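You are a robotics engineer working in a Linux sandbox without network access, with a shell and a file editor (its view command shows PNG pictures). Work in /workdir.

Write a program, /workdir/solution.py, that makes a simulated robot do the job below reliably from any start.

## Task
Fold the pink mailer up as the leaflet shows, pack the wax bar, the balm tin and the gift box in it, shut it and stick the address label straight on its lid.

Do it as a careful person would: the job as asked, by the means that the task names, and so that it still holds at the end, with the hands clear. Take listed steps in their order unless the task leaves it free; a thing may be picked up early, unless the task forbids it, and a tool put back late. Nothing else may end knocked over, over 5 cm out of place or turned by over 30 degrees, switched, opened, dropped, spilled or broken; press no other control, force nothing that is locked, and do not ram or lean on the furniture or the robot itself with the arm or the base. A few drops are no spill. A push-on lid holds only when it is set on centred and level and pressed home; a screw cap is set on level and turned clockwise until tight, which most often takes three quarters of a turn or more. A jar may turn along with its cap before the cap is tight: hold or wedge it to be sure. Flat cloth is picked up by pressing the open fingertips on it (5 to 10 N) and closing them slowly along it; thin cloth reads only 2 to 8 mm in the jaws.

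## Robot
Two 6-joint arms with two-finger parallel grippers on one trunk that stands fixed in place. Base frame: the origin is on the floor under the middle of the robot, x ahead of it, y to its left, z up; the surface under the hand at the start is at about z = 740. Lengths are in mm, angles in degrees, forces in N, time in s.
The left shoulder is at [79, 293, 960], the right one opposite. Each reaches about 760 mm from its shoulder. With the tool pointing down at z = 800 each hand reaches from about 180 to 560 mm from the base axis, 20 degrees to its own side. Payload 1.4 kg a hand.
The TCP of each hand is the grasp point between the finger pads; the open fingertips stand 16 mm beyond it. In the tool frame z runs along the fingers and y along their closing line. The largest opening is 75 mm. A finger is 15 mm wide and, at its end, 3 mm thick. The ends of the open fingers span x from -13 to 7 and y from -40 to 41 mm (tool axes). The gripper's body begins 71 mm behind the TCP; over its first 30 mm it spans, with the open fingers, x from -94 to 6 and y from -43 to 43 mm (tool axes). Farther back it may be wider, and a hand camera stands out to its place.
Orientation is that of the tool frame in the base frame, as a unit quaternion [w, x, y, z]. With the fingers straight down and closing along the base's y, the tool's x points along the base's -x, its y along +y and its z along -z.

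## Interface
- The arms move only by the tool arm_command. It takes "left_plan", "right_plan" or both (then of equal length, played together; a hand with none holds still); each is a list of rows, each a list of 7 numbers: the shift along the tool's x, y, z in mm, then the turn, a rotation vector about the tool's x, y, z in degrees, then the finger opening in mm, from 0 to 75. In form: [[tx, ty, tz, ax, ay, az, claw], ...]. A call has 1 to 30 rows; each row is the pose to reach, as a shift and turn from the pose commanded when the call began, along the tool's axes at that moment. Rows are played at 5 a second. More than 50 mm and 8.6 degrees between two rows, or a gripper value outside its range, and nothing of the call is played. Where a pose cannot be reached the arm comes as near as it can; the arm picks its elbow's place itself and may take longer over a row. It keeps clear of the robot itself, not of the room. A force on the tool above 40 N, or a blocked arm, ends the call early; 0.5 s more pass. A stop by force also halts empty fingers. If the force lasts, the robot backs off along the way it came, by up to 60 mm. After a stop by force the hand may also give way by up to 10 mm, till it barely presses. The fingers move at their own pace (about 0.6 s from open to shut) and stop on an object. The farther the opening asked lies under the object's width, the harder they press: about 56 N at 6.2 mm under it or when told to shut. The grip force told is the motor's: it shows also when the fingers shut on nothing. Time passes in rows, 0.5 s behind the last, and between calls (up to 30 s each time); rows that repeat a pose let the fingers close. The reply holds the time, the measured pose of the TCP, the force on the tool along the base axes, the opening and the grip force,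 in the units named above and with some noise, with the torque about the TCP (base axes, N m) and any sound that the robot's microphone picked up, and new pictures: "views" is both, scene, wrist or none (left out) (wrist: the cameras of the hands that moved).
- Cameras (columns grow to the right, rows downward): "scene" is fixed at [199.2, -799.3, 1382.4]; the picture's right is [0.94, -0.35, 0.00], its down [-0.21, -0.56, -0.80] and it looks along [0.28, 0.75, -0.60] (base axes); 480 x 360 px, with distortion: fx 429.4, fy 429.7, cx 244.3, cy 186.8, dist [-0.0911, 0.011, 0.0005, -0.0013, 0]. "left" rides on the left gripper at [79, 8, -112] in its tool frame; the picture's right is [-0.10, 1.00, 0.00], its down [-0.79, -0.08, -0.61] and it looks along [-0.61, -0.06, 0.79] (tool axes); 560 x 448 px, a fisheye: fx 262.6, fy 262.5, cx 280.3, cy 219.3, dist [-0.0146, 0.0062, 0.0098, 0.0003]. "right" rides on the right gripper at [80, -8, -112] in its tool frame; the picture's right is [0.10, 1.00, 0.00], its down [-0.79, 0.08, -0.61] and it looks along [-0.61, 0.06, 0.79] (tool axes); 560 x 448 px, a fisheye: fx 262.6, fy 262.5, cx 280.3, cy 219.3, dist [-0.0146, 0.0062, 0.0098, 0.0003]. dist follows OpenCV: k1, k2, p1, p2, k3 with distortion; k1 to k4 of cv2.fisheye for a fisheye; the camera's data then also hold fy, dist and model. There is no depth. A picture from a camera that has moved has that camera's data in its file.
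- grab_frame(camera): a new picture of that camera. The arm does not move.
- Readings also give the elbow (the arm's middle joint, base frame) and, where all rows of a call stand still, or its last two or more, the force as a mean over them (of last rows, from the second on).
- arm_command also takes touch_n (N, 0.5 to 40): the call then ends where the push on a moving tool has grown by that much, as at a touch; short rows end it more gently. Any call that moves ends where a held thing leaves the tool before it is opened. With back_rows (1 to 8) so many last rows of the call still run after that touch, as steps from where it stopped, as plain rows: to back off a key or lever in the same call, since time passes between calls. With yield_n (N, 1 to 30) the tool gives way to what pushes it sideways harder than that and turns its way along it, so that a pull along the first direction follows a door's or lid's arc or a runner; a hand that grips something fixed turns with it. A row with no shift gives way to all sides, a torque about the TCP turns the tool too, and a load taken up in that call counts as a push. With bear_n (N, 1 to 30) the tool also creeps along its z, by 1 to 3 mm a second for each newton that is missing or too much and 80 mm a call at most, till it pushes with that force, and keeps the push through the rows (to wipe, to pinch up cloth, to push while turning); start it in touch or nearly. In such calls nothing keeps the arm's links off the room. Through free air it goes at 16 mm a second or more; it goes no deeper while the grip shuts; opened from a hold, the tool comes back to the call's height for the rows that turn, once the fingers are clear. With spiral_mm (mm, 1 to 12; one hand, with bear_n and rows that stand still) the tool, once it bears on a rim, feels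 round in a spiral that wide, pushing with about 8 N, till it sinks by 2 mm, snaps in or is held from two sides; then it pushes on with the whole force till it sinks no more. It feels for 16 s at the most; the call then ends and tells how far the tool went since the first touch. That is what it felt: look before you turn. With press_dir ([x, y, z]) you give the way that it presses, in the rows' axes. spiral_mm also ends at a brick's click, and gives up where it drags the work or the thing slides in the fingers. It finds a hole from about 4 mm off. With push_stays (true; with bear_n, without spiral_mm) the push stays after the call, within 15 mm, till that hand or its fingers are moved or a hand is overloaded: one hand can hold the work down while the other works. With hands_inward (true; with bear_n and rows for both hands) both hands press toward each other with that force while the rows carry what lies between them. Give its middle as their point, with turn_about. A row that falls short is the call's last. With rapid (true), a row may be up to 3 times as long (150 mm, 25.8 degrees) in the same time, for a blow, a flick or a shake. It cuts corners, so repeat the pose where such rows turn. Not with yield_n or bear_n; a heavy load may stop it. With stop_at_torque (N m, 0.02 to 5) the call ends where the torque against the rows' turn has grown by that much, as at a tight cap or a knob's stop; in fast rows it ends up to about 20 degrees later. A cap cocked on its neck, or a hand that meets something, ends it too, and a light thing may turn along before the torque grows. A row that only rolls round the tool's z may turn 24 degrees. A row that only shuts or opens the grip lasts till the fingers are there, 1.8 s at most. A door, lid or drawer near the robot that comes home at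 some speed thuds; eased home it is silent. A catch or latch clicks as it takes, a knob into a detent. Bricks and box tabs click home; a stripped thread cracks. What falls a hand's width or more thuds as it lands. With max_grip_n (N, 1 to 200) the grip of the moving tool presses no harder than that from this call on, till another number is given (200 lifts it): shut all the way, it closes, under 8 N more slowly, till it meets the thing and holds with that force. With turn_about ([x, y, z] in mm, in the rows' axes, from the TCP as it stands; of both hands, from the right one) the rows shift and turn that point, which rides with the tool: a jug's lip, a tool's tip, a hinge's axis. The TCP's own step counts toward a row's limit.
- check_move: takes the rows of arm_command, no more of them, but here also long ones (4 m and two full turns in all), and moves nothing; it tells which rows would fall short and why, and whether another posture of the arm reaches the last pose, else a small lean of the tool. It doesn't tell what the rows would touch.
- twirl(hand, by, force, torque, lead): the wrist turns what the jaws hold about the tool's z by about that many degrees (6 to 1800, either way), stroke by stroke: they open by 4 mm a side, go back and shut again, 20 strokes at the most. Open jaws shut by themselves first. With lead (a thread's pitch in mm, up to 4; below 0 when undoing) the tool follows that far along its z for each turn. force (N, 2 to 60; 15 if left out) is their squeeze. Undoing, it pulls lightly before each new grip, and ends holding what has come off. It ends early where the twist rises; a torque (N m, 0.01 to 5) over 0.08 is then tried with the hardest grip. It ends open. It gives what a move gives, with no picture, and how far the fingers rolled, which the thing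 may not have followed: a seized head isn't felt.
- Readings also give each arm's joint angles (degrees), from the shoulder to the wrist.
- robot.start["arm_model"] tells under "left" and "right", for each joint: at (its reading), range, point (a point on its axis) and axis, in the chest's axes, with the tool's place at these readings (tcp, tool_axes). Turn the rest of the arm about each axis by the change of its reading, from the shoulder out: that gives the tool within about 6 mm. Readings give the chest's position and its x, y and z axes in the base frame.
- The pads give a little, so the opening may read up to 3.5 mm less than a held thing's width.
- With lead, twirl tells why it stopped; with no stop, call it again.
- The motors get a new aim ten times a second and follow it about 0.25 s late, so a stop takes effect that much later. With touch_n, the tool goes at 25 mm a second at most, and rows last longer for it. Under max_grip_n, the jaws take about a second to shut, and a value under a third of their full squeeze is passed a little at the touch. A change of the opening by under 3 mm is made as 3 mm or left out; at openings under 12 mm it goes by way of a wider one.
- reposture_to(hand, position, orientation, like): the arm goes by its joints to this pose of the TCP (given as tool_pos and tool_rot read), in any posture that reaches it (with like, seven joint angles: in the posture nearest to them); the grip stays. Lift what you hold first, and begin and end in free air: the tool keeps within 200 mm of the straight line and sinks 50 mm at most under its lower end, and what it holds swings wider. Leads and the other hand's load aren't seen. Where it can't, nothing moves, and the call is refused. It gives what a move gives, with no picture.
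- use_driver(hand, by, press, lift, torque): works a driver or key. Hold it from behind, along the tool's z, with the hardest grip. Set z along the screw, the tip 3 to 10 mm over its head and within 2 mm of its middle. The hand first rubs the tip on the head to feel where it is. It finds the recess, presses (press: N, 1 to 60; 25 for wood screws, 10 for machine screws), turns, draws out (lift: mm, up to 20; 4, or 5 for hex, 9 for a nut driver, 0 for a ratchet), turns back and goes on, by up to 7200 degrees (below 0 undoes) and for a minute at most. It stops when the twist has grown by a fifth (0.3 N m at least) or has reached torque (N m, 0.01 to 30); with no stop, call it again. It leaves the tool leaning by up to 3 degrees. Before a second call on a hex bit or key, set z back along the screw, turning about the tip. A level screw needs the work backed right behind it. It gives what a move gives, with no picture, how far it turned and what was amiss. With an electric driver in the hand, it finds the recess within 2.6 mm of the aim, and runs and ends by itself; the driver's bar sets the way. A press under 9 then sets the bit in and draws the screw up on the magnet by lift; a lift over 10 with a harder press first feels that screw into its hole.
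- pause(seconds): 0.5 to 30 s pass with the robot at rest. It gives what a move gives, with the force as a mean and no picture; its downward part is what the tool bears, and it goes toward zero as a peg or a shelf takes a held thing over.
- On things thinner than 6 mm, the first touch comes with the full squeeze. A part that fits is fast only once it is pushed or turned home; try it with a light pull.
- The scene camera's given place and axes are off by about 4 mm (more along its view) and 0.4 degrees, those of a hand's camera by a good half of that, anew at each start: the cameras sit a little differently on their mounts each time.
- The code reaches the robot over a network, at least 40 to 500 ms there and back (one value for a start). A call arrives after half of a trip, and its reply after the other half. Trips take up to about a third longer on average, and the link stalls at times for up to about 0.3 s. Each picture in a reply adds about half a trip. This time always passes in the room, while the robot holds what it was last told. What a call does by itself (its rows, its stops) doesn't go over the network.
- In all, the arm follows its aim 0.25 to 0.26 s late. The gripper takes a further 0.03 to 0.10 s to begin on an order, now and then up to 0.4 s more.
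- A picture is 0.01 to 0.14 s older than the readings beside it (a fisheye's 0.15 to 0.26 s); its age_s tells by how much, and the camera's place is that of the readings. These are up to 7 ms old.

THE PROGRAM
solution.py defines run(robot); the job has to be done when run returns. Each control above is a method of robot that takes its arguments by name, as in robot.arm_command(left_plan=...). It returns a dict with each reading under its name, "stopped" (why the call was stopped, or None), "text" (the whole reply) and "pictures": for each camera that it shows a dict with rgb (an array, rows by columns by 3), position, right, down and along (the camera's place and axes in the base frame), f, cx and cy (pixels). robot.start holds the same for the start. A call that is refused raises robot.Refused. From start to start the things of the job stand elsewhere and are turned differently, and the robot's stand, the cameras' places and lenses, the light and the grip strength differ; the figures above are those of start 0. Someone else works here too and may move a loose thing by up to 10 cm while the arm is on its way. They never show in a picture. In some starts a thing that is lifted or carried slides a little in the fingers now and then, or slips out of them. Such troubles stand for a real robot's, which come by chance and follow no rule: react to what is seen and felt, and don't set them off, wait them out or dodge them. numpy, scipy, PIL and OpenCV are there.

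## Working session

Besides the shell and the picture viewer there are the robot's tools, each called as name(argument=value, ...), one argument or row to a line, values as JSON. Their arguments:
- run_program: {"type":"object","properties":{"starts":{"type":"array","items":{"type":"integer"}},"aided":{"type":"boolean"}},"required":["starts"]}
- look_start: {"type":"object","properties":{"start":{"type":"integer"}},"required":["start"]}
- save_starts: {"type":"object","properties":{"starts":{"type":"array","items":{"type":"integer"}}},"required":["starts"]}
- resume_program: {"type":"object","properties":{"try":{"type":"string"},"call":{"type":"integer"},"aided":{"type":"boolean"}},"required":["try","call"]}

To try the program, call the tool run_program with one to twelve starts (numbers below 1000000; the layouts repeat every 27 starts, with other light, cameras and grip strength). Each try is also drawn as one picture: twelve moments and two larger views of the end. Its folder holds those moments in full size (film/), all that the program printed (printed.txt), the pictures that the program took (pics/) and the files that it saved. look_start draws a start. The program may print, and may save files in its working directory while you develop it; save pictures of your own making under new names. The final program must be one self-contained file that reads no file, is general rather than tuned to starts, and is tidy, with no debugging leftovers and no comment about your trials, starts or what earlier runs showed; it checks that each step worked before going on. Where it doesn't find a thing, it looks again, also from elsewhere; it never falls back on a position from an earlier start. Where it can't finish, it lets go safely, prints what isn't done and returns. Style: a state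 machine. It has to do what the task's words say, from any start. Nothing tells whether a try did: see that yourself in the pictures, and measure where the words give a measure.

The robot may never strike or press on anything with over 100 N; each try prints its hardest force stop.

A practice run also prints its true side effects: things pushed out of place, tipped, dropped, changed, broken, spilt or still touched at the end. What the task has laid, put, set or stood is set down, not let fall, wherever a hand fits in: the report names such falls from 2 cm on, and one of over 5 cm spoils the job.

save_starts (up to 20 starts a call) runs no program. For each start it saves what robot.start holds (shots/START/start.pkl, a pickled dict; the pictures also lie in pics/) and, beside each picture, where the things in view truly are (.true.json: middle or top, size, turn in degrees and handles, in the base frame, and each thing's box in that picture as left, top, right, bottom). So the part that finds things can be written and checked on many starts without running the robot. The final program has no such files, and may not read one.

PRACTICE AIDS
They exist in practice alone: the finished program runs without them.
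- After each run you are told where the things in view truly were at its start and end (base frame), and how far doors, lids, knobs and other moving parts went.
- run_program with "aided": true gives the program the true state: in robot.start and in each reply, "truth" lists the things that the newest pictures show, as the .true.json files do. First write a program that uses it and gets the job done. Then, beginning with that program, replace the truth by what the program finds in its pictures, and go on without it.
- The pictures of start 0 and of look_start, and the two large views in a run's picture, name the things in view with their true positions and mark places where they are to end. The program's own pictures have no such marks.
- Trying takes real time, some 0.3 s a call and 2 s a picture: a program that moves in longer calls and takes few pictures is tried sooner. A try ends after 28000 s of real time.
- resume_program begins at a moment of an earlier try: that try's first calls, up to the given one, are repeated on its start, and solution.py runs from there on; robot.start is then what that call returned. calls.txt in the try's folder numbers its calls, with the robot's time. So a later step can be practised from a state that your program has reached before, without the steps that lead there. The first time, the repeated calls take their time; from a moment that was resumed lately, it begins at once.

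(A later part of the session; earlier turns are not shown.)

```bash
cd /workdir && ls && wc -l src/*.py dev/*.py exp/*.py && cat src/10_geom.py src/15_view.py src/20_arm.py
```

```text
dev
exp
pics
runs
shots
solution.py
src
start0
v
   95 src/10_geom.py
   98 src/15_view.py
  187 src/20_arm.py
  203 src/30_mailer.py
   91 src/35_room.py
  143 src/40_motion.py
   72 src/45_plan.py
   41 src/50_job.py
  158 src/60_fold.py
    9 dev/build.py
   17 dev/cam0.py
   88 dev/devlib.py
   57 dev/dry.py
   77 dev/flat0.py
   46 dev/kin0.py
   10 dev/layouts.py
   34 dev/lib.py
   23 dev/lib0.py
   14 dev/mont.py
    9 dev/plot.py
   11 dev/t1.py
    2 dev/t10.py
   19 dev/t11.py
   29 dev/t2.py
   29 dev/t3.py
   16 dev/t4.py
   23 dev/t5.py
    9 dev/t6.py
   35 dev/t7.py
   15 dev/t8.py
   14 dev/t9.py
    8 dev/zoom.py
   17 exp/e1.py
   13 exp/e2.py
   14 exp/e3.py
   16 exp/e4.py
   15 exp/e5.py
    7 exp/e6.py
   18 exp/e7.py
   11 exp/e8.py
   15 exp/e9.py
 1808 total
import itertools

import cv2
import numpy as np
from scipy.ndimage import map_coordinates
from scipy.spatial import ConvexHull
from scipy.spatial.transform import Rotation

# ---------------------------------------------------------------- geometry
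# Lengths are in mm and angles in degrees; a pose is a 4 x 4 matrix.

X, Y, Z = np.eye(3)
TABLE_Z = 740.0


def unit(v):
    v = np.asarray(v, float)
    return v / (np.linalg.norm(v, axis=-1, keepdims=True) + 1e-12)


def sin(a):
    return np.sin(np.radians(a))


def cos(a):
    return np.cos(np.radians(a))


def atan2(y, x):
    return np.degrees(np.arctan2(y, x))


def wrap(a, period=360.0):
    return (a + period / 2) % period - period / 2


def rotation(vector):
    return Rotation.from_rotvec(np.radians(vector)).as_matrix()


def rotation_vector(matrix):
    return np.degrees(Rotation.from_matrix(matrix[..., :3, :3]).as_rotvec())


def pose(position=(0, 0, 0), axes=np.eye(3)):
    result = np.eye(4)
    result[:3, :3] = axes
    result[:3, 3] = position
    return result


def shift(x=0.0, y=0.0, z=0.0):
    return pose((x, y, z))


def turn(axis, angle, about=(0, 0, 0)):
    """The turn by an angle about an axis through a point."""
    x, y, z = axis
    k = np.array([[0, -z, y], [z, 0, -x], [-y, x, 0]])
    axes = np.eye(3) + sin(angle) * k + (1 - cos(angle)) * k @ k
    return pose(about - axes @ about, axes)


def inverse(p):
    return np.linalg.inv(p)


def apply(p, points):
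    return np.asarray(points, float) @ p[:3, :3].T + p[:3, 3]


def nudge(six):
    """The pose of a shift and a rotation vector."""
    return pose(six[:3], rotation(six[3:]))


def difference(a, b):
    """Shift and rotation vector that lead from pose a to pose b, in a's axes."""
    d = inverse(a) @ b
    return np.concatenate([d[..., :3, 3], rotation_vector(d)], -1)


def heading(p):
    return atan2(p[1, 0], p[0, 0])


def on_table(x, y, yaw, z=TABLE_Z):
    return shift(x, y, z) @ turn(Z, yaw)


def steps(first, last, size):
    """Evenly spaced values after first, up to and with last."""
    count = max(1, int(np.ceil(abs(last - first) / size)))
    return np.linspace(first, last, count + 1)[1:]


# ---------------------------------------------------------------- pictures

class View:
    """A picture with the lens and the pose of its camera."""

    def __init__(self, picture):
        self.rgb = np.asarray(picture["rgb"], np.float32)
        u, _, v = np.linalg.svd(np.array([picture["right"], picture["down"], picture["along"]], float).T)
        self.pose = pose(picture["position"], u @ v)
        self.focal = np.array([picture["f"], picture.get("fy", picture["f"])])
        self.centre = np.array([picture["cx"], picture["cy"]])
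        self.k = np.r_[np.asarray(picture.get("dist", []), float), np.zeros(5)]
        self.fisheye = picture.get("model") == "fisheye"
        red, green, blue = np.moveaxis(self.rgb, -1, 0)
        self.light = (red + green + blue) / 3
        self.pink = (red + blue - 2 * green) / (3 * self.light + 30)

    def lens(self, points):
        """Pixels of points given in the camera's frame."""
        k = self.k
        if self.fisheye:
            radius = np.hypot(points[..., 0], points[..., 1]) + 1e-9
            angle = np.arctan2(radius, points[..., 2])
            s = np.minimum(angle, 1.6)**2
            gain = angle * (1 + s * (k[0] + s * (k[1] + s * (k[2] + s * k[3])))) / radius
            return points[..., :2] * gain[..., None] * self.focal + self.centre
        x, y = np.moveaxis(points[..., :2] / np.maximum(points[..., 2:], 1e-3), -1, 0)
        s = np.minimum(x * x + y * y, 2)
        gain = 1 + s * (k[0] + s * (k[1] + s * k[4]))
        return np.stack([x * gain + 2 * k[2] * x * y + k[3] * (s + 2 * x * x),
                         y * gain + 2 * k[3] * x * y + k[2] * (s + 2 * y * y)], -1) * self.focal + self.centre

    def project(self, points):
        return self.lens((np.asarray(points, float) - self.pose[:3, 3]) @ self.pose[:3, :3])

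    def rays(self, pixels):
        """Directions in the base frame that pixels look along."""
        guess = (np.asarray(pixels, float) - self.centre) / self.focal
        for _ in range(8):
            if self.fisheye:
                angle = np.linalg.norm(guess, axis=-1, keepdims=True) + 1e-9
                ray = np.concatenate([guess * np.sin(angle) / angle, np.cos(angle)], -1)
            else:
                ray = np.concatenate([guess, np.ones_like(guess[..., :1])], -1)
            guess = guess + (pixels - self.lens(ray)) / self.focal
        return unit(ray) @ self.pose[:3, :3].T

    def on_plane(self, pixels, z):
        rays = self.rays(pixels)
        return self.pose[:3, 3] + rays * (z - self.pose[2, 3]) / np.minimum(rays[..., 2:], -1e-3)


def sample(image, pixels, outside=np.nan):
    return map_coordinates(image, [pixels[..., 1], pixels[..., 0]], order=1, cval=outside)


def edge_normals(view, points, along, outward):
    """Pixels of points on edges, and the edges' outward normals in the picture."""
    pixels = view.project(points)
    normals = unit(view.project(points + 0.5 * along) - pixels)[:, ::-1] * [1, -1]
    sign = np.sign(((view.project(points + 0.5 * outward) - pixels) * normals).sum(1))
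    return pixels, normals * sign[:, None]


def across(pixels, normals, reach):
    """Pixels at half-pixel steps along the normals."""
    return pixels[:, None] + normals[:, None] * np.arange(-reach - 3, reach + 3.1, 0.5)[:, None]


def fall(profiles):
    """How much the values fall at each place of the profiles."""
    weights = [-0.08, -0.17, -0.27, -0.29, -0.19, 0, 0.19, 0.29, 0.27, 0.17, 0.08]
    count = profiles.shape[1] - 10
    return -np.nan_to_num(sum(w * profiles[:, i:i + count] for i, w in enumerate(weights)))


def strongest(scores):
    """Offset (pixels) and height of the highest peak in each row."""
    before, here, after = scores[:, :-2], scores[:, 1:-1], scores[:, 2:]
    peaks = np.where((here >= before) & (here > after), here, 0)
    at = np.arange(len(scores)), peaks.argmax(1)
    fine = 0.5 * (after[at] - before[at]) / np.maximum(2 * here[at] - before[at] - after[at], 1e-9)
    return (at[1] + np.clip(fine, -1, 1) - (here.shape[1] - 1) / 2) / 2, peaks[at]


def settle(residuals, start, mean, spread, scale, rounds=3):
    """Robust least squares with a prior; gives the values and their information."""
    x = np.array(start, float)
    prior = 1 / np.asarray(spread, float)**2
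    for _ in range(rounds):
        e = residuals(x)
        slopes = np.stack([(residuals(x + d) - e) / 0.01 for d in np.eye(len(x)) * 0.01], 1)
        weighted = slopes.T / (1 + (e / scale)**2)
        information = weighted @ slopes + np.diag(prior)
        x -= np.linalg.solve(information, weighted @ e + prior * (x - mean))
    return x, information


# ---------------------------------------------------------------- one arm

TIP = np.array([0.0, 0.0, 15.2])        # end of the shut fingers, tool frame
DOWN = pose(axes=np.diag([-1.0, 1.0, -1.0]))


def hand_pose(point, yaw=0.0, pitch=0.0, lean=0.0, at=TIP):
    """Tool pose that puts the tool point `at` on `point`.

    At zero angles the fingers point down and the camera looks along +x.
    pitch swings the fingers ahead, lean swings them to the left.
    """
    return (pose(point) @ turn(Z, yaw) @ turn(X, lean) @ turn(Y, -pitch)
            @ DOWN @ pose(-np.asarray(at, float)))


class Arm:
    """Kinematics of an arm, and how its true pose differs from the read one."""

    JOINTS = [0, 1, 3, 4, 5, 6]
    STIFFNESS = np.radians([80, 80, 80, 10, 10, 10])         # N m for each degree
    PLAY = np.array([0.19, 0.08, 0.02, 0.1, 0.19, 0.2])      # lag behind the motor
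    FLEX = np.array([0.06, 0.06, 0.06, 0.1, 0.1, 0.1])       # bend of a link for each degree of its motor
    # Errors: joint zeros, flex per N m, base shift and tilt, camera mount.
    ERROR_MEAN = np.r_[0, 0, 0, 1, 0, 0, 0.045, 0.04, 0.6, 0.55, 6, 0, -4, 0, -0.5, np.zeros(6)]
    ERROR_SPREAD = np.r_[1, 1, 1, 3, 3, 3, 0.04, 0.04, 0.3, 0.3, 12, 12, 8, 0.6, 0.6,
                         2.5, 2.5, 2.5, 0.25, 0.25, 0.25]

    def __init__(self, name, start):
        self.name = name
        self.side = 1 if name == "left" else -1
        model = start["arm_model"][name]
        at = np.array(model["at"])[self.JOINTS]
        points = np.array(model["point"])[self.JOINTS] + start["chest position"]
        axes = np.array(model["axis"])[self.JOINTS]
        self.limits = np.array(model["range"])[self.JOINTS]
        self.base = np.r_[points[0, :2], points[1, 2]]
        wrist = points[4] + axes[4] * (axes[4] @ (points[3] - points[4]))
        self.lengths = np.linalg.norm(np.diff([self.base, *points[1:4], wrist], axis=0), axis=1)
        forearm = points[3] - points[2]
        self.crook = at[1] + at[2] - atan2(np.hypot(*forearm[:2]), forearm[2])
        self.to_tcp = np.array(model["tool_axes"]) @ (np.add(model["tcp"], start["chest position"]) - wrist)
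        self.errors = self.ERROR_MEAN.copy()
        self.aim = None                  # the pose that the motors were last told
        self.read(start)
        self.aim = self.reading
        self.wanted = self.q.copy()      # the motor angles that this aim is meant to give
        self.sense = np.zeros(6)         # the way that each joint was last driven
        self.push = np.zeros(3)          # the force that the fingertips are to exert
        self.lags = []                   # lags seen at the ends of free moves
        self.drag, self.sag = np.ones(6), np.zeros(6)
        self.opening = min(self.width, 75.0)
        self.mount = inverse(self.reading) @ View(start["pictures"][name]).pose

    def read(self, reply):
        w, x, y, z = reply[self.name + "_tool_rot"]
        self.reading = pose(reply[self.name + "_tool_pos"], Rotation.from_quat([x, y, z, w]).as_matrix())
        self.q = self.angles(self.reading)
        self.width = reply[self.name + "_grip_width"]
        self.force = np.array(reply[self.name + "_ft_force"])
        self.strain = np.zeros(6) if self.aim is None else self.angles(self.aim) - self.q

    def chain(self, q):
        """Tool pose, and the places of shoulder, elbow and the two wrist joints."""
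        q = np.asarray(q, float)[..., None]
        yaw = -self.side * q[..., 0, :]
        ahead, left = cos(yaw) * X + sin(yaw) * Y, cos(yaw) * Y - sin(yaw) * X
        upper, fore, hand = np.moveaxis(np.cumsum(q[..., 1:4, :], -2), -2, 0)
        links = [ahead] + [sin(a) * ahead + cos(a) * Z for a in (upper, fore - self.crook, hand)]
        places = self.base + np.cumsum([n * link for n, link in zip(self.lengths, links)], 0)
        back = cos(hand) * ahead - sin(hand) * Z
        swing, roll = self.side * (q[..., 4, :] - 90), -self.side * q[..., 5, :]
        z = cos(swing) * links[3] + sin(swing) * left
        across = cos(swing) * left - sin(swing) * links[3]
        tool = np.zeros(q.shape[:-2] + (4, 4))
        tool[..., :3, :3] = np.stack([cos(roll) * back + sin(roll) * across,
                                      cos(roll) * across - sin(roll) * back, z], -1)
        tool[..., :3, 3] = places[3] + tool[..., :3, :3] @ self.to_tcp
        tool[..., 3, 3] = 1
        return tool, places

    def angles(self, tool):
        """Joint angles of a tool pose; out of reach the elbow comes out straight."""
        x, z = tool[..., :3, 0], tool[..., :3, 2]
        wrist = tool[..., :3, 3] - tool[..., :3, :3] @ self.to_tcp - self.base
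        yaw = atan2(wrist[..., 1], wrist[..., 0])

        def split(v):
            return cos(yaw) * v[..., 0] + sin(yaw) * v[..., 1], cos(yaw) * v[..., 1] - sin(yaw) * v[..., 0], v[..., 2]

        z_ahead, z_left, z_up = split(z)
        x_ahead, x_left, x_up = split(x)
        hand = 180 - atan2(z_ahead, -z_up)
        swing = atan2(z_left, np.hypot(z_ahead, z_up))
        roll = atan2(cos(swing) * x_left - sin(swing) * (sin(hand) * x_ahead + cos(hand) * x_up),
                     cos(hand) * x_ahead - sin(hand) * x_up)
        offset, upper, fore, last = self.lengths
        out = split(wrist)[0] - offset - last * sin(hand)
        up = wrist[..., 2] - last * cos(hand)
        bend = np.degrees(np.arccos(np.clip((out**2 + up**2 - upper**2 - fore**2) / (2 * upper * fore), -1, 1)))
        shoulder = atan2(out, up) - atan2(fore * sin(bend), upper + fore * cos(bend))
        elbow = bend + self.crook
        return np.stack([-self.side * yaw, shoulder, elbow, hand - shoulder - elbow,
                         90 + self.side * swing, -self.side * roll], -1)

    def load(self, q):
        """Rough torque of the arm's own weight on the four middle joints (N m)."""
        upper, fore, hand = np.moveaxis(np.cumsum(q[..., 1:4], -1), -1, 0)
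        swing = q[..., 4] - 90
        wrist = sin(hand) * (0.96 + 0.43 * cos(swing))
        elbow = wrist + 4.85 * sin(fore - self.crook)
        return np.stack([elbow + 8.25 * sin(upper), elbow, wrist, 0.43 * cos(hand) * sin(swing)], -1)

    def friction(self, q):
        """How far (degrees) each joint usually lags behind its aim."""
        lag = np.zeros(q.shape) + [0.4, 0.1, 0.1, 0.55, 0.75, 0.6]
        lag[..., 1:5] += [0.135, 0.17, 0.3, 0.3] * np.abs(self.load(q))
        return lag

    def learn_friction(self, moved):
        """After a gentle stop in free air: fit each joint's lag as sense * drag + sag."""
        self.lags.append((self.sense * moved, 1.0 * moved, self.strain / self.friction(self.q)))
        for joint, rows in enumerate(np.transpose(self.lags, (2, 0, 1))):
            rows = np.vstack([rows, (1, 0, 1), (0, 1.5, 0)])
            self.drag[joint], self.sag[joint] = np.linalg.lstsq(rows[:, :2], rows[:, 2], rcond=None)[0]

    def levers(self, q):
        """Torque on each joint (N m) for each newton on the fingertips."""
        tips = self.chain(q[..., None, :] + np.vstack([np.zeros(6), np.eye(6) * 0.01]))[0] @ np.r_[TIP, 1]
        return np.degrees(tips[..., 1:, :3] - tips[..., :1, :3]) / 10

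    def compliance(self):
        """How far (mm) the fingertips give for each newton."""
        levers = self.levers(self.q)
        return np.radians(1000) * levers.T @ (levers * ((1 + self.FLEX) / self.STIFFNESS)[:, None])

    def true_pose(self, q, sense=0.0, errors=None):
        e = self.errors if errors is None else errors
        bent = q + e[:6] - self.PLAY * sense
        bent[..., 1:5] += e[6:10] * self.load(q)
        return pose(self.base) @ nudge(np.r_[e[10:15], 0]) @ pose(-self.base) @ self.chain(bent)[0]

    def motor_angles(self, tool):
        """Motor angles that bring the tool truly to a pose."""
        target = tool
        for _ in range(3):
            q = self.angles(target)
            target = self.chain(q)[0] @ inverse(self.true_pose(q)) @ tool
        return self.angles(target)

    def margin(self, tool):
        """How far (degrees) the joints stay from their ends at these poses."""
        q = self.motor_angles(np.asarray(tool))
        ends = np.minimum(q - self.limits[:, 0], self.limits[:, 1] - q).min(-1)
        return np.minimum(ends, q[..., 2] - self.crook - 14)

    @property
    def slack(self):
        return np.clip(self.strain / self.friction(self.q), -1, 1)

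    @property
    def tool(self):
        """Where the tool truly is."""
        loaded = self.strain - self.slack * self.friction(self.q)
        return self.true_pose(self.q - self.FLEX * loaded, self.slack)

    @property
    def goal(self):
        """Where the tool was last meant to be."""
        return self.true_pose(self.wanted)

    @property
    def true_mount(self):
        return pose(self.errors[15:18]) @ self.mount @ pose(axes=rotation(self.errors[18:]))

    def aims(self, q, pushes):
        """Motor aims for a run of wanted angles and forces; each joint is led by its friction."""
        q, pushes = np.vstack([self.wanted, q]), np.vstack([self.push, pushes])
        loaded = q + np.einsum("nji,ni->nj", self.levers(q), pushes) * (1 + self.FLEX) / self.STIFFNESS
        senses = []
        for change in np.diff(loaded, axis=0):
            self.sense = np.clip(self.sense + change / 0.1, -1, 1)
            senses.append(self.sense)
        self.wanted, self.push = q[-1], pushes[-1]
        lead = self.friction(q[1:]) * (self.drag * senses + self.sag) + self.PLAY * senses
        return self.chain(loaded[1:] + lead)[0]
```

```bash
cd /workdir && cat src/30_mailer.py src/35_room.py src/40_motion.py
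```

```text
# ---------------------------------------------------------------- the mailer
# Its frame lies on the table under the middle of its floor: x runs from the
# front wall to the lid, y to the left. Outlines are those of the flat blank.

CARD = 3.0
HALF_DEPTH, HALF_WIDTH, WALL = 56.5, 93.3, 65.0
LID_DEPTH, LID_HALF_WIDTH, EAR_AT = 109.1, 81.8, 90.0
SIDES = {1: "left", -1: "right"}


def _panels():
    """name -> (parent, point on the crease, crease axis, outline)."""
    def whole(half):
        return half + [(x, -y) for x, y in half[::-1]]

    rim = HALF_DEPTH + WALL
    lip = rim + LID_DEPTH
    table = {
        "floor": (None, (0, 0), Z, whole([(-HALF_DEPTH, HALF_WIDTH), (HALF_DEPTH, HALF_WIDTH)])),
        "front": ("floor", (-HALF_DEPTH, 0), Y,
                  whole([(-111, 2.5), (-114, 8), (-rim, 10.5), (-rim, EAR_AT), (-HALF_DEPTH, EAR_AT)])),
        "back": ("floor", (HALF_DEPTH, 0), -Y, whole([(HALF_DEPTH, EAR_AT), (rim, EAR_AT)])),
        "lid": ("back", (rim, 0), -Y, whole([(rim, LID_HALF_WIDTH), (lip, LID_HALF_WIDTH)])),
        "tuck": ("lid", (lip, 0), -Y, whole([(lip, 77.4), (270, 77.1), (279, 74.3), (286, 67), (289, 58)])),
    }
    ear = [(58.8, EAR_AT), (59.1, 137.9), (62.6, 141.7), (102.9, 141.7), (117.1, 117), (119.3, EAR_AT)]
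    wing = [(123.6, LID_HALF_WIDTH), (124.8, 89), (128.8, 100), (137.3, 112.3), (150.3, 124.6),
            (169.8, 137.5), (204.1, 137.5), (223.7, LID_HALF_WIDTH)]
    for side, name in SIDES.items():
        for part, parent, outline in [
            ("front ear", "front", [(-x, y) for x, y in ear[::-1]]),
            ("back ear", "back", ear),
            ("wing", "lid", wing),
            ("outer", "floor", [(-57.8, HALF_WIDTH), (-57.8, 158.3), (57.8, 158.3), (57.8, HALF_WIDTH)]),
            ("top", name + " outer", [(-54, 158.3), (-53.8, 165.2), (53.8, 165.2), (54, 158.3)]),
            ("inner", name + " top", [(-53.8, 165.2), (-50.9, 227.2), (50.9, 227.2), (53.8, 165.2)]),
        ]:
            table[f"{name} {part}"] = (parent, (0, side * outline[0][1]), side * X,
                                       [(x, side * y) for x, y in outline][::side])
    return {name: (parent, np.r_[point, CARD / 2], axis, np.array([(x, y, CARD / 2) for x, y in outline]))
            for name, (parent, point, axis, outline) in table.items()}


PANELS = _panels()


def inside(outline, points):
    """Which points lie within a flat outline."""
    x, y = points[..., 0], points[..., 1]
    result = np.zeros(x.shape, bool)
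    for a, b in zip(outline, np.roll(outline, 1, 0)):
        if a[1] != b[1]:
            result ^= ((a[1] > y) != (b[1] > y)) & (x < a[0] + (y - a[1]) * (b[0] - a[0]) / (b[1] - a[1]))
    return result


def edge_samples(outline, spacing=4.0):
    """Points along a clockwise outline, each with its tangent and outward direction."""
    rows = []
    for a, b in zip(outline, np.roll(outline, -1, 0)):
        length, along = np.linalg.norm(b - a), unit(b - a)
        count = int(max(length - 3, 0) / spacing)
        rows += [(a + along * (length / 2 + (i - (count - 1) / 2) * spacing), along, np.cross(Z, along))
                 for i in range(count)]
    return np.array(rows)


def _blank_edge():
    samples = np.vstack([edge_samples(panel[3]) for panel in PANELS.values()])
    for gap in (2, 6):
        beyond = samples[:, 0] + gap * samples[:, 2]
        samples = samples[~np.any([inside(panel[3], beyond) for panel in PANELS.values()], 0)]
    samples[:, 0, 2] = CARD
    return samples


BLANK_EDGE = _blank_edge()


def placed(frame, samples):
    """Edge samples carried to a pose: points, tangents, outward directions."""
    turned = samples @ frame[:3, :3].T
    return turned[:, 0] + frame[:3, 3], turned[:, 1], turned[:, 2]


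def panel_poses(frame, angles):
    poses = {"floor": frame}
    for name, (parent, point, axis, _) in PANELS.items():
        if parent:
            poses[name] = poses[parent] @ turn(axis, angles.get(name, 0.0), point)
    return poses


def pink_mask(view):
    red, _, blue = np.moveaxis(view.rgb, -1, 0)
    return (cv2.GaussianBlur(view.pink, (0, 0), 0.8) > 0.065) & (red > blue) & (blue > 0.5 * red) & (red > 85)


def find_blank(views):
    """Rough pose of the flat blank, and the share of it that was seen."""
    cell, half = 5.0, 64
    xs, ys = np.arange(-200, 1050, cell), np.arange(-750, 750, cell)
    grid = np.stack([*np.meshgrid(xs, ys, indexing="ij"), np.full((len(xs), len(ys)), TABLE_Z)], -1)
    votes = np.zeros(grid.shape[:2], np.float32)
    for view in views:
        votes += sample(np.where(pink_mask(view), 1.0, -1.0 * (view.light > 85)), view.project(grid), 0)
    votes = np.clip(votes, -1, 1)
    best = (-1.0, None)
    for yaw in np.arange(-180, 180, 3.0):
        shape = np.zeros((2 * half + 1, 2 * half + 1), np.float32)
        for panel in PANELS.values():
            corners = apply(turn(Z, yaw), panel[3])[:, 1::-1] / cell + half
            cv2.fillPoly(shape, [np.round(corners).astype(np.int32)], 1)
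        _, score, _, (j, i) = cv2.minMaxLoc(cv2.matchTemplate(votes, shape, cv2.TM_CCORR))
        if score / shape.sum() > best[0]:
            best = score / shape.sum(), on_table(xs[i + half], ys[j + half], yaw)
    return best[::-1]


def pink_edges(view, points, along, outward, reach):
    """Where pink ends near each edge point: pixels, normals and which were found."""
    pixels, normals = edge_normals(view, points, along, outward)
    line = across(pixels, normals, reach)
    light = sample(view.light, line, 0)
    not_the_hand = light[:, 10:] > 0.55 * light[:, :-10]
    offset, height = strongest(fall(sample(view.pink, line)) * not_the_hand * (light[:, :-10] > 60))
    return pixels + normals * offset[:, None], normals, height > 0.055


def camera_over_blank(view, blank):
    """The camera's pose in the flat blank's frame, with a root of its information."""
    for reach in (36, 24, 12, 5, 3):
        points, along, outward = placed(blank, BLANK_EDGE)
        pixels, normals, found = pink_edges(view, points, along, outward, reach)
        local = apply(inverse(view.pose), points[found])

        def misses(six):
            return ((view.lens(apply(inverse(nudge(six)), local)) - pixels[found]) * normals[found]).sum(1)

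        six, information = settle(misses, np.zeros(6), 0, [4, 4, 4, 1.5, 1.5, 1.5], reach / 5)
        view.pose = view.pose @ nudge(six)
    if np.sum(np.abs(misses(six)) < 0.7) < 90:
        return None
    covariance = np.linalg.inv(information) + np.diag([0.4] * 3 + [0.1] * 3)**2
    return inverse(blank) @ view.pose, np.linalg.cholesky(np.linalg.inv(covariance)).T


def finger_edges(opening):
    """Edge samples of the fingers' outer sides, as the hand's camera sees them."""
    rows = [((5.8, 0, 15.2), Y, Z)] * 4 * int(opening < 2)
    for z in np.r_[11:-11:-3, -17:-43:-3]:
        y, slope = (5.28 - 0.18 * z, -0.18) if z > -13 else (2.3 - 0.42 * z, -0.42)
        rows += [((5.8, side * (y + opening / 2), z), (0, side * slope, 1), side * Y) for side in SIDES]
    return np.array(rows, float).transpose(1, 0, 2)


def mount_from_fingers(arm, views):
    """Shift of a hand's camera on its mount, from where the fingers show."""
    x = mean = np.array([0, 0, 0, -2.07])        # the last is the overlap of shut fingers

    def edges(view, x):
        view.pose = pose(x[:3]) @ arm.mount
        return finger_edges(view.opening if view.opening > 2 else min(x[3], 0))

    def misses(x):
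        parts = []
        for view, pixels, normals, found in seen:
            points = edges(view, x)[0]
            parts.append(((view.project(points) - pixels) * normals).sum(1)[found])
        return np.hstack(parts)

    for reach in (12, 8, 4, 3):
        seen = []
        for view in views:
            pixels, normals = edge_normals(view, *edges(view, x))
            offset, height = strongest(-fall(sample(view.light, across(pixels, normals, reach))))
            seen.append((view, pixels + normals * offset[:, None], normals, height > 35))
        x = settle(misses, x, mean, [2.5, 2.5, 2.5, 0.4], reach / 6)[0]
    return x[:3]


def calibrate_arms(arms, sights, mounts, blank):
    """Set the arms' errors from camera poses over the blank; gives its pose and the misfit."""
    size = len(Arm.ERROR_MEAN)

    def misses(x):
        frame = blank @ shift(x[-3], x[-2]) @ turn(Z, x[-1])
        parts = []
        for arm, errors in zip(arms, x[:-3].reshape(-1, size)):
            arm.errors = errors
            parts.append((errors[15:18] - mounts[arm]) / 0.5)
        for view, camera, root in sights:
            expected = view.arm.true_pose(view.q, view.slack) @ view.arm.true_mount
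            parts.append(root @ difference(frame @ camera, expected))
        return np.hstack(parts)

    mean = np.r_[Arm.ERROR_MEAN, Arm.ERROR_MEAN, 0, 0, 0]
    spread = np.r_[Arm.ERROR_SPREAD, Arm.ERROR_SPREAD, 50, 50, 20]
    x = settle(misses, mean, mean, spread, 1000, 2)[0]
    x = settle(misses, x, mean, spread, 4, 2)[0]
    return blank @ shift(x[-3], x[-2]) @ turn(Z, x[-1]), np.sqrt(np.mean(misses(x)**2))


# ---------------------------------------------------------------- keeping clear

class Solid:
    """A convex body: the planes of its faces, and points along its edges."""

    def __init__(self, corners, spacing=6.0):
        hull = ConvexHull(np.asarray(corners, float))
        self.corners = hull.points[hull.vertices]
        self.planes = np.unique(hull.equations.round(5), axis=0)
        on = np.abs(self.corners @ self.planes[:, :3].T + self.planes[:, 3]) < 0.02
        self.points = np.vstack([np.linspace(a, b, 2 + int(np.linalg.norm(b - a) / spacing))
                                 for (a, on_a), (b, on_b) in itertools.combinations(zip(self.corners, on), 2)
                                 if np.sum(on_a & on_b) > 1])
        self.middle = (self.corners.min(0) + self.corners.max(0)) / 2
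        self.radius = np.linalg.norm(self.corners - self.middle, axis=1).max()

    def depth(self, points):
        """About how far points lie outside; below zero they are inside."""
        return (points @ self.planes[:, :3].T + self.planes[:, 3]).max(-1)


def block(xs, ys, zs, spacing=8.0):
    return Solid(list(itertools.product(xs, ys, zs)), spacing)


def rod(a, b, radius):
    axis = unit(np.subtract(b, a))
    u = unit(np.cross(axis, Y if abs(axis[1]) < 0.9 else X))
    return Solid([np.add(end, radius * (cos(t) * u + sin(t) * np.cross(axis, u)))
                  for end in (a, b) for t in range(0, 360, 36)], 15.0)


def gap(first, second, enough=30.0):
    """Smallest distance between two sets of placed solids, and the names of the nearest two."""
    best, names = (enough, None, None), list(second)
    middles = np.reshape([apply(at, solid.middle) for solid, at in second.values()], (-1, 3))
    radii = [solid.radius for solid, _ in second.values()]
    for name, (a, at_a) in first.items():
        back = inverse(at_a)
        for i in np.flatnonzero(a.depth(apply(back, middles)) - radii < best[0]):
            b, b_in_a = second[names[i]][0], back @ second[names[i]][1]
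            distance = min(a.depth(apply(b_in_a, b.points)).min(), b.depth(apply(inverse(b_in_a), a.points)).min())
            if distance < best[0]:
                best = (distance, name, names[i])
    return best


def _finger(side, *sections):
    return Solid([(x, side * y, z) for z, far, thick in sections for x in (far, 7) for y in (0, thick)], 4.0)


FINGER_ENDS = {side: _finger(side, (15.5, -6, 2.6), (-13, -30, 7.6)) for side in SIDES}
FINGER_ROOTS = {side: _finger(side, (-13, -30, 7.6), (-41, -60, 19.5), (-53, -75, 24.6), (-68, -75, 24.6))
                for side in SIDES}
HAND_BODY = {
    "knuckles": block((-92, -70), (-43, 43), (-68, -52)),
    "plate": block((-94, 10), (-43, 43), (-85, -68)),
    "motor": rod((-44, 0, -85), (-44, 0, -195), 30),
    "camera": Solid([(x, y, z) for x, low, high, half in [(-20, -135, -115, 10), (70, -135, -100, 20), (97, -135, -108, 20)]
                     for y in (-half, half) for z in (low, high)], 8.0),
}
WRIST_LINK = rod((0, 0, -105), (0, 0, 0), 32)
WRIST_MOTOR = rod((0, 0, 0), (0, 0, 88), 30)
FOREARM = rod((0, 0, -252), (0, 0, 0), 30)
PLATFORM = {"platform": (block((-100, 158), (-420, 420), (795, 852), 20.0), pose())}
TABLE = {"table": (block((-500, 1500), (-1500, 1500), (0, TABLE_Z), 5000.0), pose())}
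BOARDS = {name: Solid(np.vstack([panel[3] - CARD / 2 * Z, panel[3] + CARD / 2 * Z])) for name, panel in PANELS.items()}


def pointing(at, direction):
    across = unit(np.cross(direction, (0.01, 0.02, 1)))
    return pose(at, np.transpose([across, np.cross(unit(direction), across), unit(direction)]))


def arm_solids(arm, tool, opening):
    solids = {name: (solid, tool) for name, solid in HAND_BODY.items()}
    solids["camera"] = HAND_BODY["camera"], tool @ shift(y=8 * arm.side)
    for side in SIDES:
        finger = tool @ shift(y=side * opening / 2)
        solids[f"tip {side}"], solids[f"finger {side}"] = (FINGER_ENDS[side], finger), (FINGER_ROOTS[side], finger)
    _, elbow, bend, wrist = arm.chain(arm.angles(tool))[1]
    solids["wrist"] = WRIST_LINK, pointing(wrist, wrist - bend)
    solids["wrist motor"] = WRIST_MOTOR, pointing(wrist, np.cross(wrist - bend, np.cross(Z, wrist - arm.base)))
    solids["forearm"] = FOREARM, pointing(bend, bend - elbow)
    return solids


def mailer_solids(frame, angles):
    return {name: (BOARDS[name], at) for name, at in panel_poses(frame, angles).items()}


# ---------------------------------------------------------------- moving

class Trouble(Exception):
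    """A step did not go as it should."""


class Stop:
    """A place on a hand's way: its pose, its opening and the force that its fingertips exert."""

    def __init__(self, tool, opening=None, push=(0, 0, 0), angles=None):
        self.tool, self.opening, self.push, self.angles = tool, opening, push, angles or {}


def between(first, last, part):
    """The pose part of the way along the fingertips' straight line."""
    return first @ pose(TIP) @ nudge(difference(first @ pose(TIP), last @ pose(TIP)) * part) @ pose(-TIP)


def eased(run):
    """The rows after the first of a run (rows by arms by values), slowed down toward its end."""
    sizes = np.abs(np.diff(run[..., :6], axis=0) / [1, 1, 1, 2, 2, 2]).max((1, 2)) + 1e-3
    left, rows = np.r_[np.cumsum(sizes[::-1])[::-1], 0], np.arange(len(run))
    marks = [float(rows[-1])]
    while marks[-1] > 1e-6:
        way = np.interp(marks[-1], rows, left)
        marks.append(max(marks[-1] - 1, np.interp(-(way + 0.15 + np.sqrt(1.2 * way)), -left, rows)))
    return np.apply_along_axis(lambda values: np.interp(marks[-2::-1], rows, values), 0, run)


class Hands:
    """Moves both arms to true poses and takes pictures."""

    def __init__(self, robot):
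        self.robot = robot
        self.left, self.right = self.arms = [Arm(name, robot.start) for name in ("left", "right")]
        self.reply = robot.start

    def call(self, control, **arguments):
        self.reply = getattr(self.robot, control)(**arguments)
        for arm in self.arms:
            arm.read(self.reply)
        return self.reply

    def look(self, arm):
        view = View(self.robot.grab_frame(camera=arm.name)["pictures"][arm.name])
        view.arm, view.q, view.slack, view.opening = arm, arm.q, arm.slack, arm.width
        view.told_mount = inverse(arm.reading) @ view.pose
        view.pose = arm.tool @ arm.true_mount
        return view

    def reposture(self, arm, tool):
        """Go to a pose by the joints; after this the arm's aim is known exactly."""
        q = arm.motor_angles(tool)
        arm.aim = arm.chain(q)[0]
        arm.wanted, arm.sense, arm.push = q, np.zeros(6), np.zeros(3)
        x, y, z, w = Rotation.from_matrix(arm.aim[:3, :3]).as_quat().tolist()
        self.call("reposture_to", hand=arm.name, position=arm.aim[:3, 3].tolist(),
                  orientation=[w, x, y, z], like=np.insert(q, 2, 0).tolist())

    def drive(self, plans, openings=None, pushes=None, **options):
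        """Play runs of motor angles, openings and forces, five a second."""
        openings = {arm: np.atleast_1d(run) for arm, run in (openings or {}).items()}
        pushes = {arm: np.atleast_2d(run) for arm, run in (pushes or {}).items()}
        count = max(len(run) for runs in (plans, openings, pushes) for run in runs.values())

        def padded(run):
            return np.asarray(run, float)[np.minimum(np.arange(count), len(run) - 1)]

        tracks = {}
        for arm in {**plans, **openings, **pushes}:
            q = np.clip(padded(plans.get(arm, [arm.wanted])), arm.limits[:, 0] + 3, arm.limits[:, 1] - 3)
            tracks[arm] = ([arm.aim, *arm.aims(q, padded(pushes.get(arm, [arm.push])))],
                           padded(openings.get(arm, [arm.opening])))
        rows = []
        for i in range(count):
            sixes = {arm: difference(aims[i], aims[i + 1]) for arm, (aims, _) in tracks.items()}
            size = max(max(np.linalg.norm(s[:3]) / 48, np.linalg.norm(s[3:]) / 8, 1e-6) for s in sixes.values())
            rows += [{arm: (aims[i] @ nudge(sixes[arm] * part), widths[i]) for arm, (aims, widths) in tracks.items()}
                     for part in steps(0, 1, 1 / size)]
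        while rows:
            turns = [max(np.linalg.norm(difference(arm.aim, row[arm][0])[3:]) for arm in row) for row in rows[:30]]
            count = np.sum(np.maximum.accumulate(turns) < 160)
            part, rows = rows[:count], rows[count:]
            arguments = {arm.name + "_plan": [[*difference(arm.aim, row[arm][0]).tolist(), float(row[arm][1])]
                                              for row in part] for arm in tracks}
            for arm in tracks:
                arm.aim, arm.opening = part[-1][arm]
            reply = self.call("arm_command", **arguments, **options)
            if reply["stopped"] or "short by" in reply["text"]:
                for arm in tracks:
                    self.reposture(arm, arm.tool)
                raise Trouble(f"the arm was stopped: {reply['stopped'] or 'out of reach'}")

    def play(self, runs, **options):
        """Play rows of motor angles, opening and force for each arm, with a gentle end."""
        rows = eased(np.stack([[np.r_[arm.wanted, arm.opening, arm.push], *run] for arm, run in runs.items()], 1))
        self.drive(*[{arm: rows[:, i, part] for i, arm in enumerate(runs)} for part in (slice(6), 6, slice(7, 10))],
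                   **options)

    def together(self, ways, stride=20.0, twist=5.0, **options):
        """Take hands along straight lines through their stops, in step with each other."""
        runs = {arm: [] for arm in ways}
        last = {arm: (arm.goal, np.r_[arm.opening, arm.push]) for arm in ways}
        for stops in zip(*ways.values()):
            stops = [stop if isinstance(stop, Stop) else Stop(stop) for stop in stops]
            sixes = [difference(last[arm][0] @ pose(TIP), stop.tool @ pose(TIP)) for arm, stop in zip(ways, stops)]
            size = max(max(np.linalg.norm(six[:3]) / stride, np.linalg.norm(six[3:]) / twist, 1) for six in sixes)
            for arm, stop in zip(ways, stops):
                tool, rest = last[arm]
                last[arm] = stop.tool, np.r_[rest[0] if stop.opening is None else stop.opening, stop.push]
                parts = steps(0, 1, 1 / size)
                angles = arm.motor_angles(np.array([between(tool, stop.tool, part) for part in parts]))
                runs[arm] += list(np.c_[angles, rest + np.outer(parts, last[arm][1] - rest)])
        self.play(runs, **options)

    def move(self, arm, *stops, **options):
        self.together({arm: stops}, **options)

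    def swing(self, targets, openings=None):
        """Take hands to poses through free air, by the joints."""
        changes = {arm: arm.motor_angles(tool) - arm.wanted for arm, tool in targets.items()}
        size = np.abs(np.array([*changes.values()]) / [4, 4, 5, 6, 6, 7]).max() + 1e-6
        self.play({arm: [np.r_[arm.wanted + change * part, (openings or {}).get(arm, arm.opening), 0, 0, 0]
                         for part in steps(0, 1, 1 / size)] for arm, change in changes.items()})
        for arm, change in changes.items():
            arm.learn_friction(np.abs(change) > 4)

    def press(self, arm, force):
        """Build up a force on what the fingertips touch."""
        self.drive({}, pushes={arm: np.linspace(arm.push, force, 4)[1:]})

    def insist(self, arm, direction, most, tolerance=2.0):
        """Push harder along a direction until the fingertips have got there; gives what is still missing."""
        for attempt in range(4):
            missing = (apply(arm.goal, TIP) - apply(arm.tool, TIP)) @ direction
            more = min(missing / (direction @ arm.compliance() @ direction), most - arm.push @ direction)
            if missing < tolerance or more < 0.2 or attempt == 3:
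                return missing
            self.press(arm, arm.push + more * direction)

    def grip(self, arm, opening, **options):
        self.drive({}, {arm: [opening] * 2}, **options)
```

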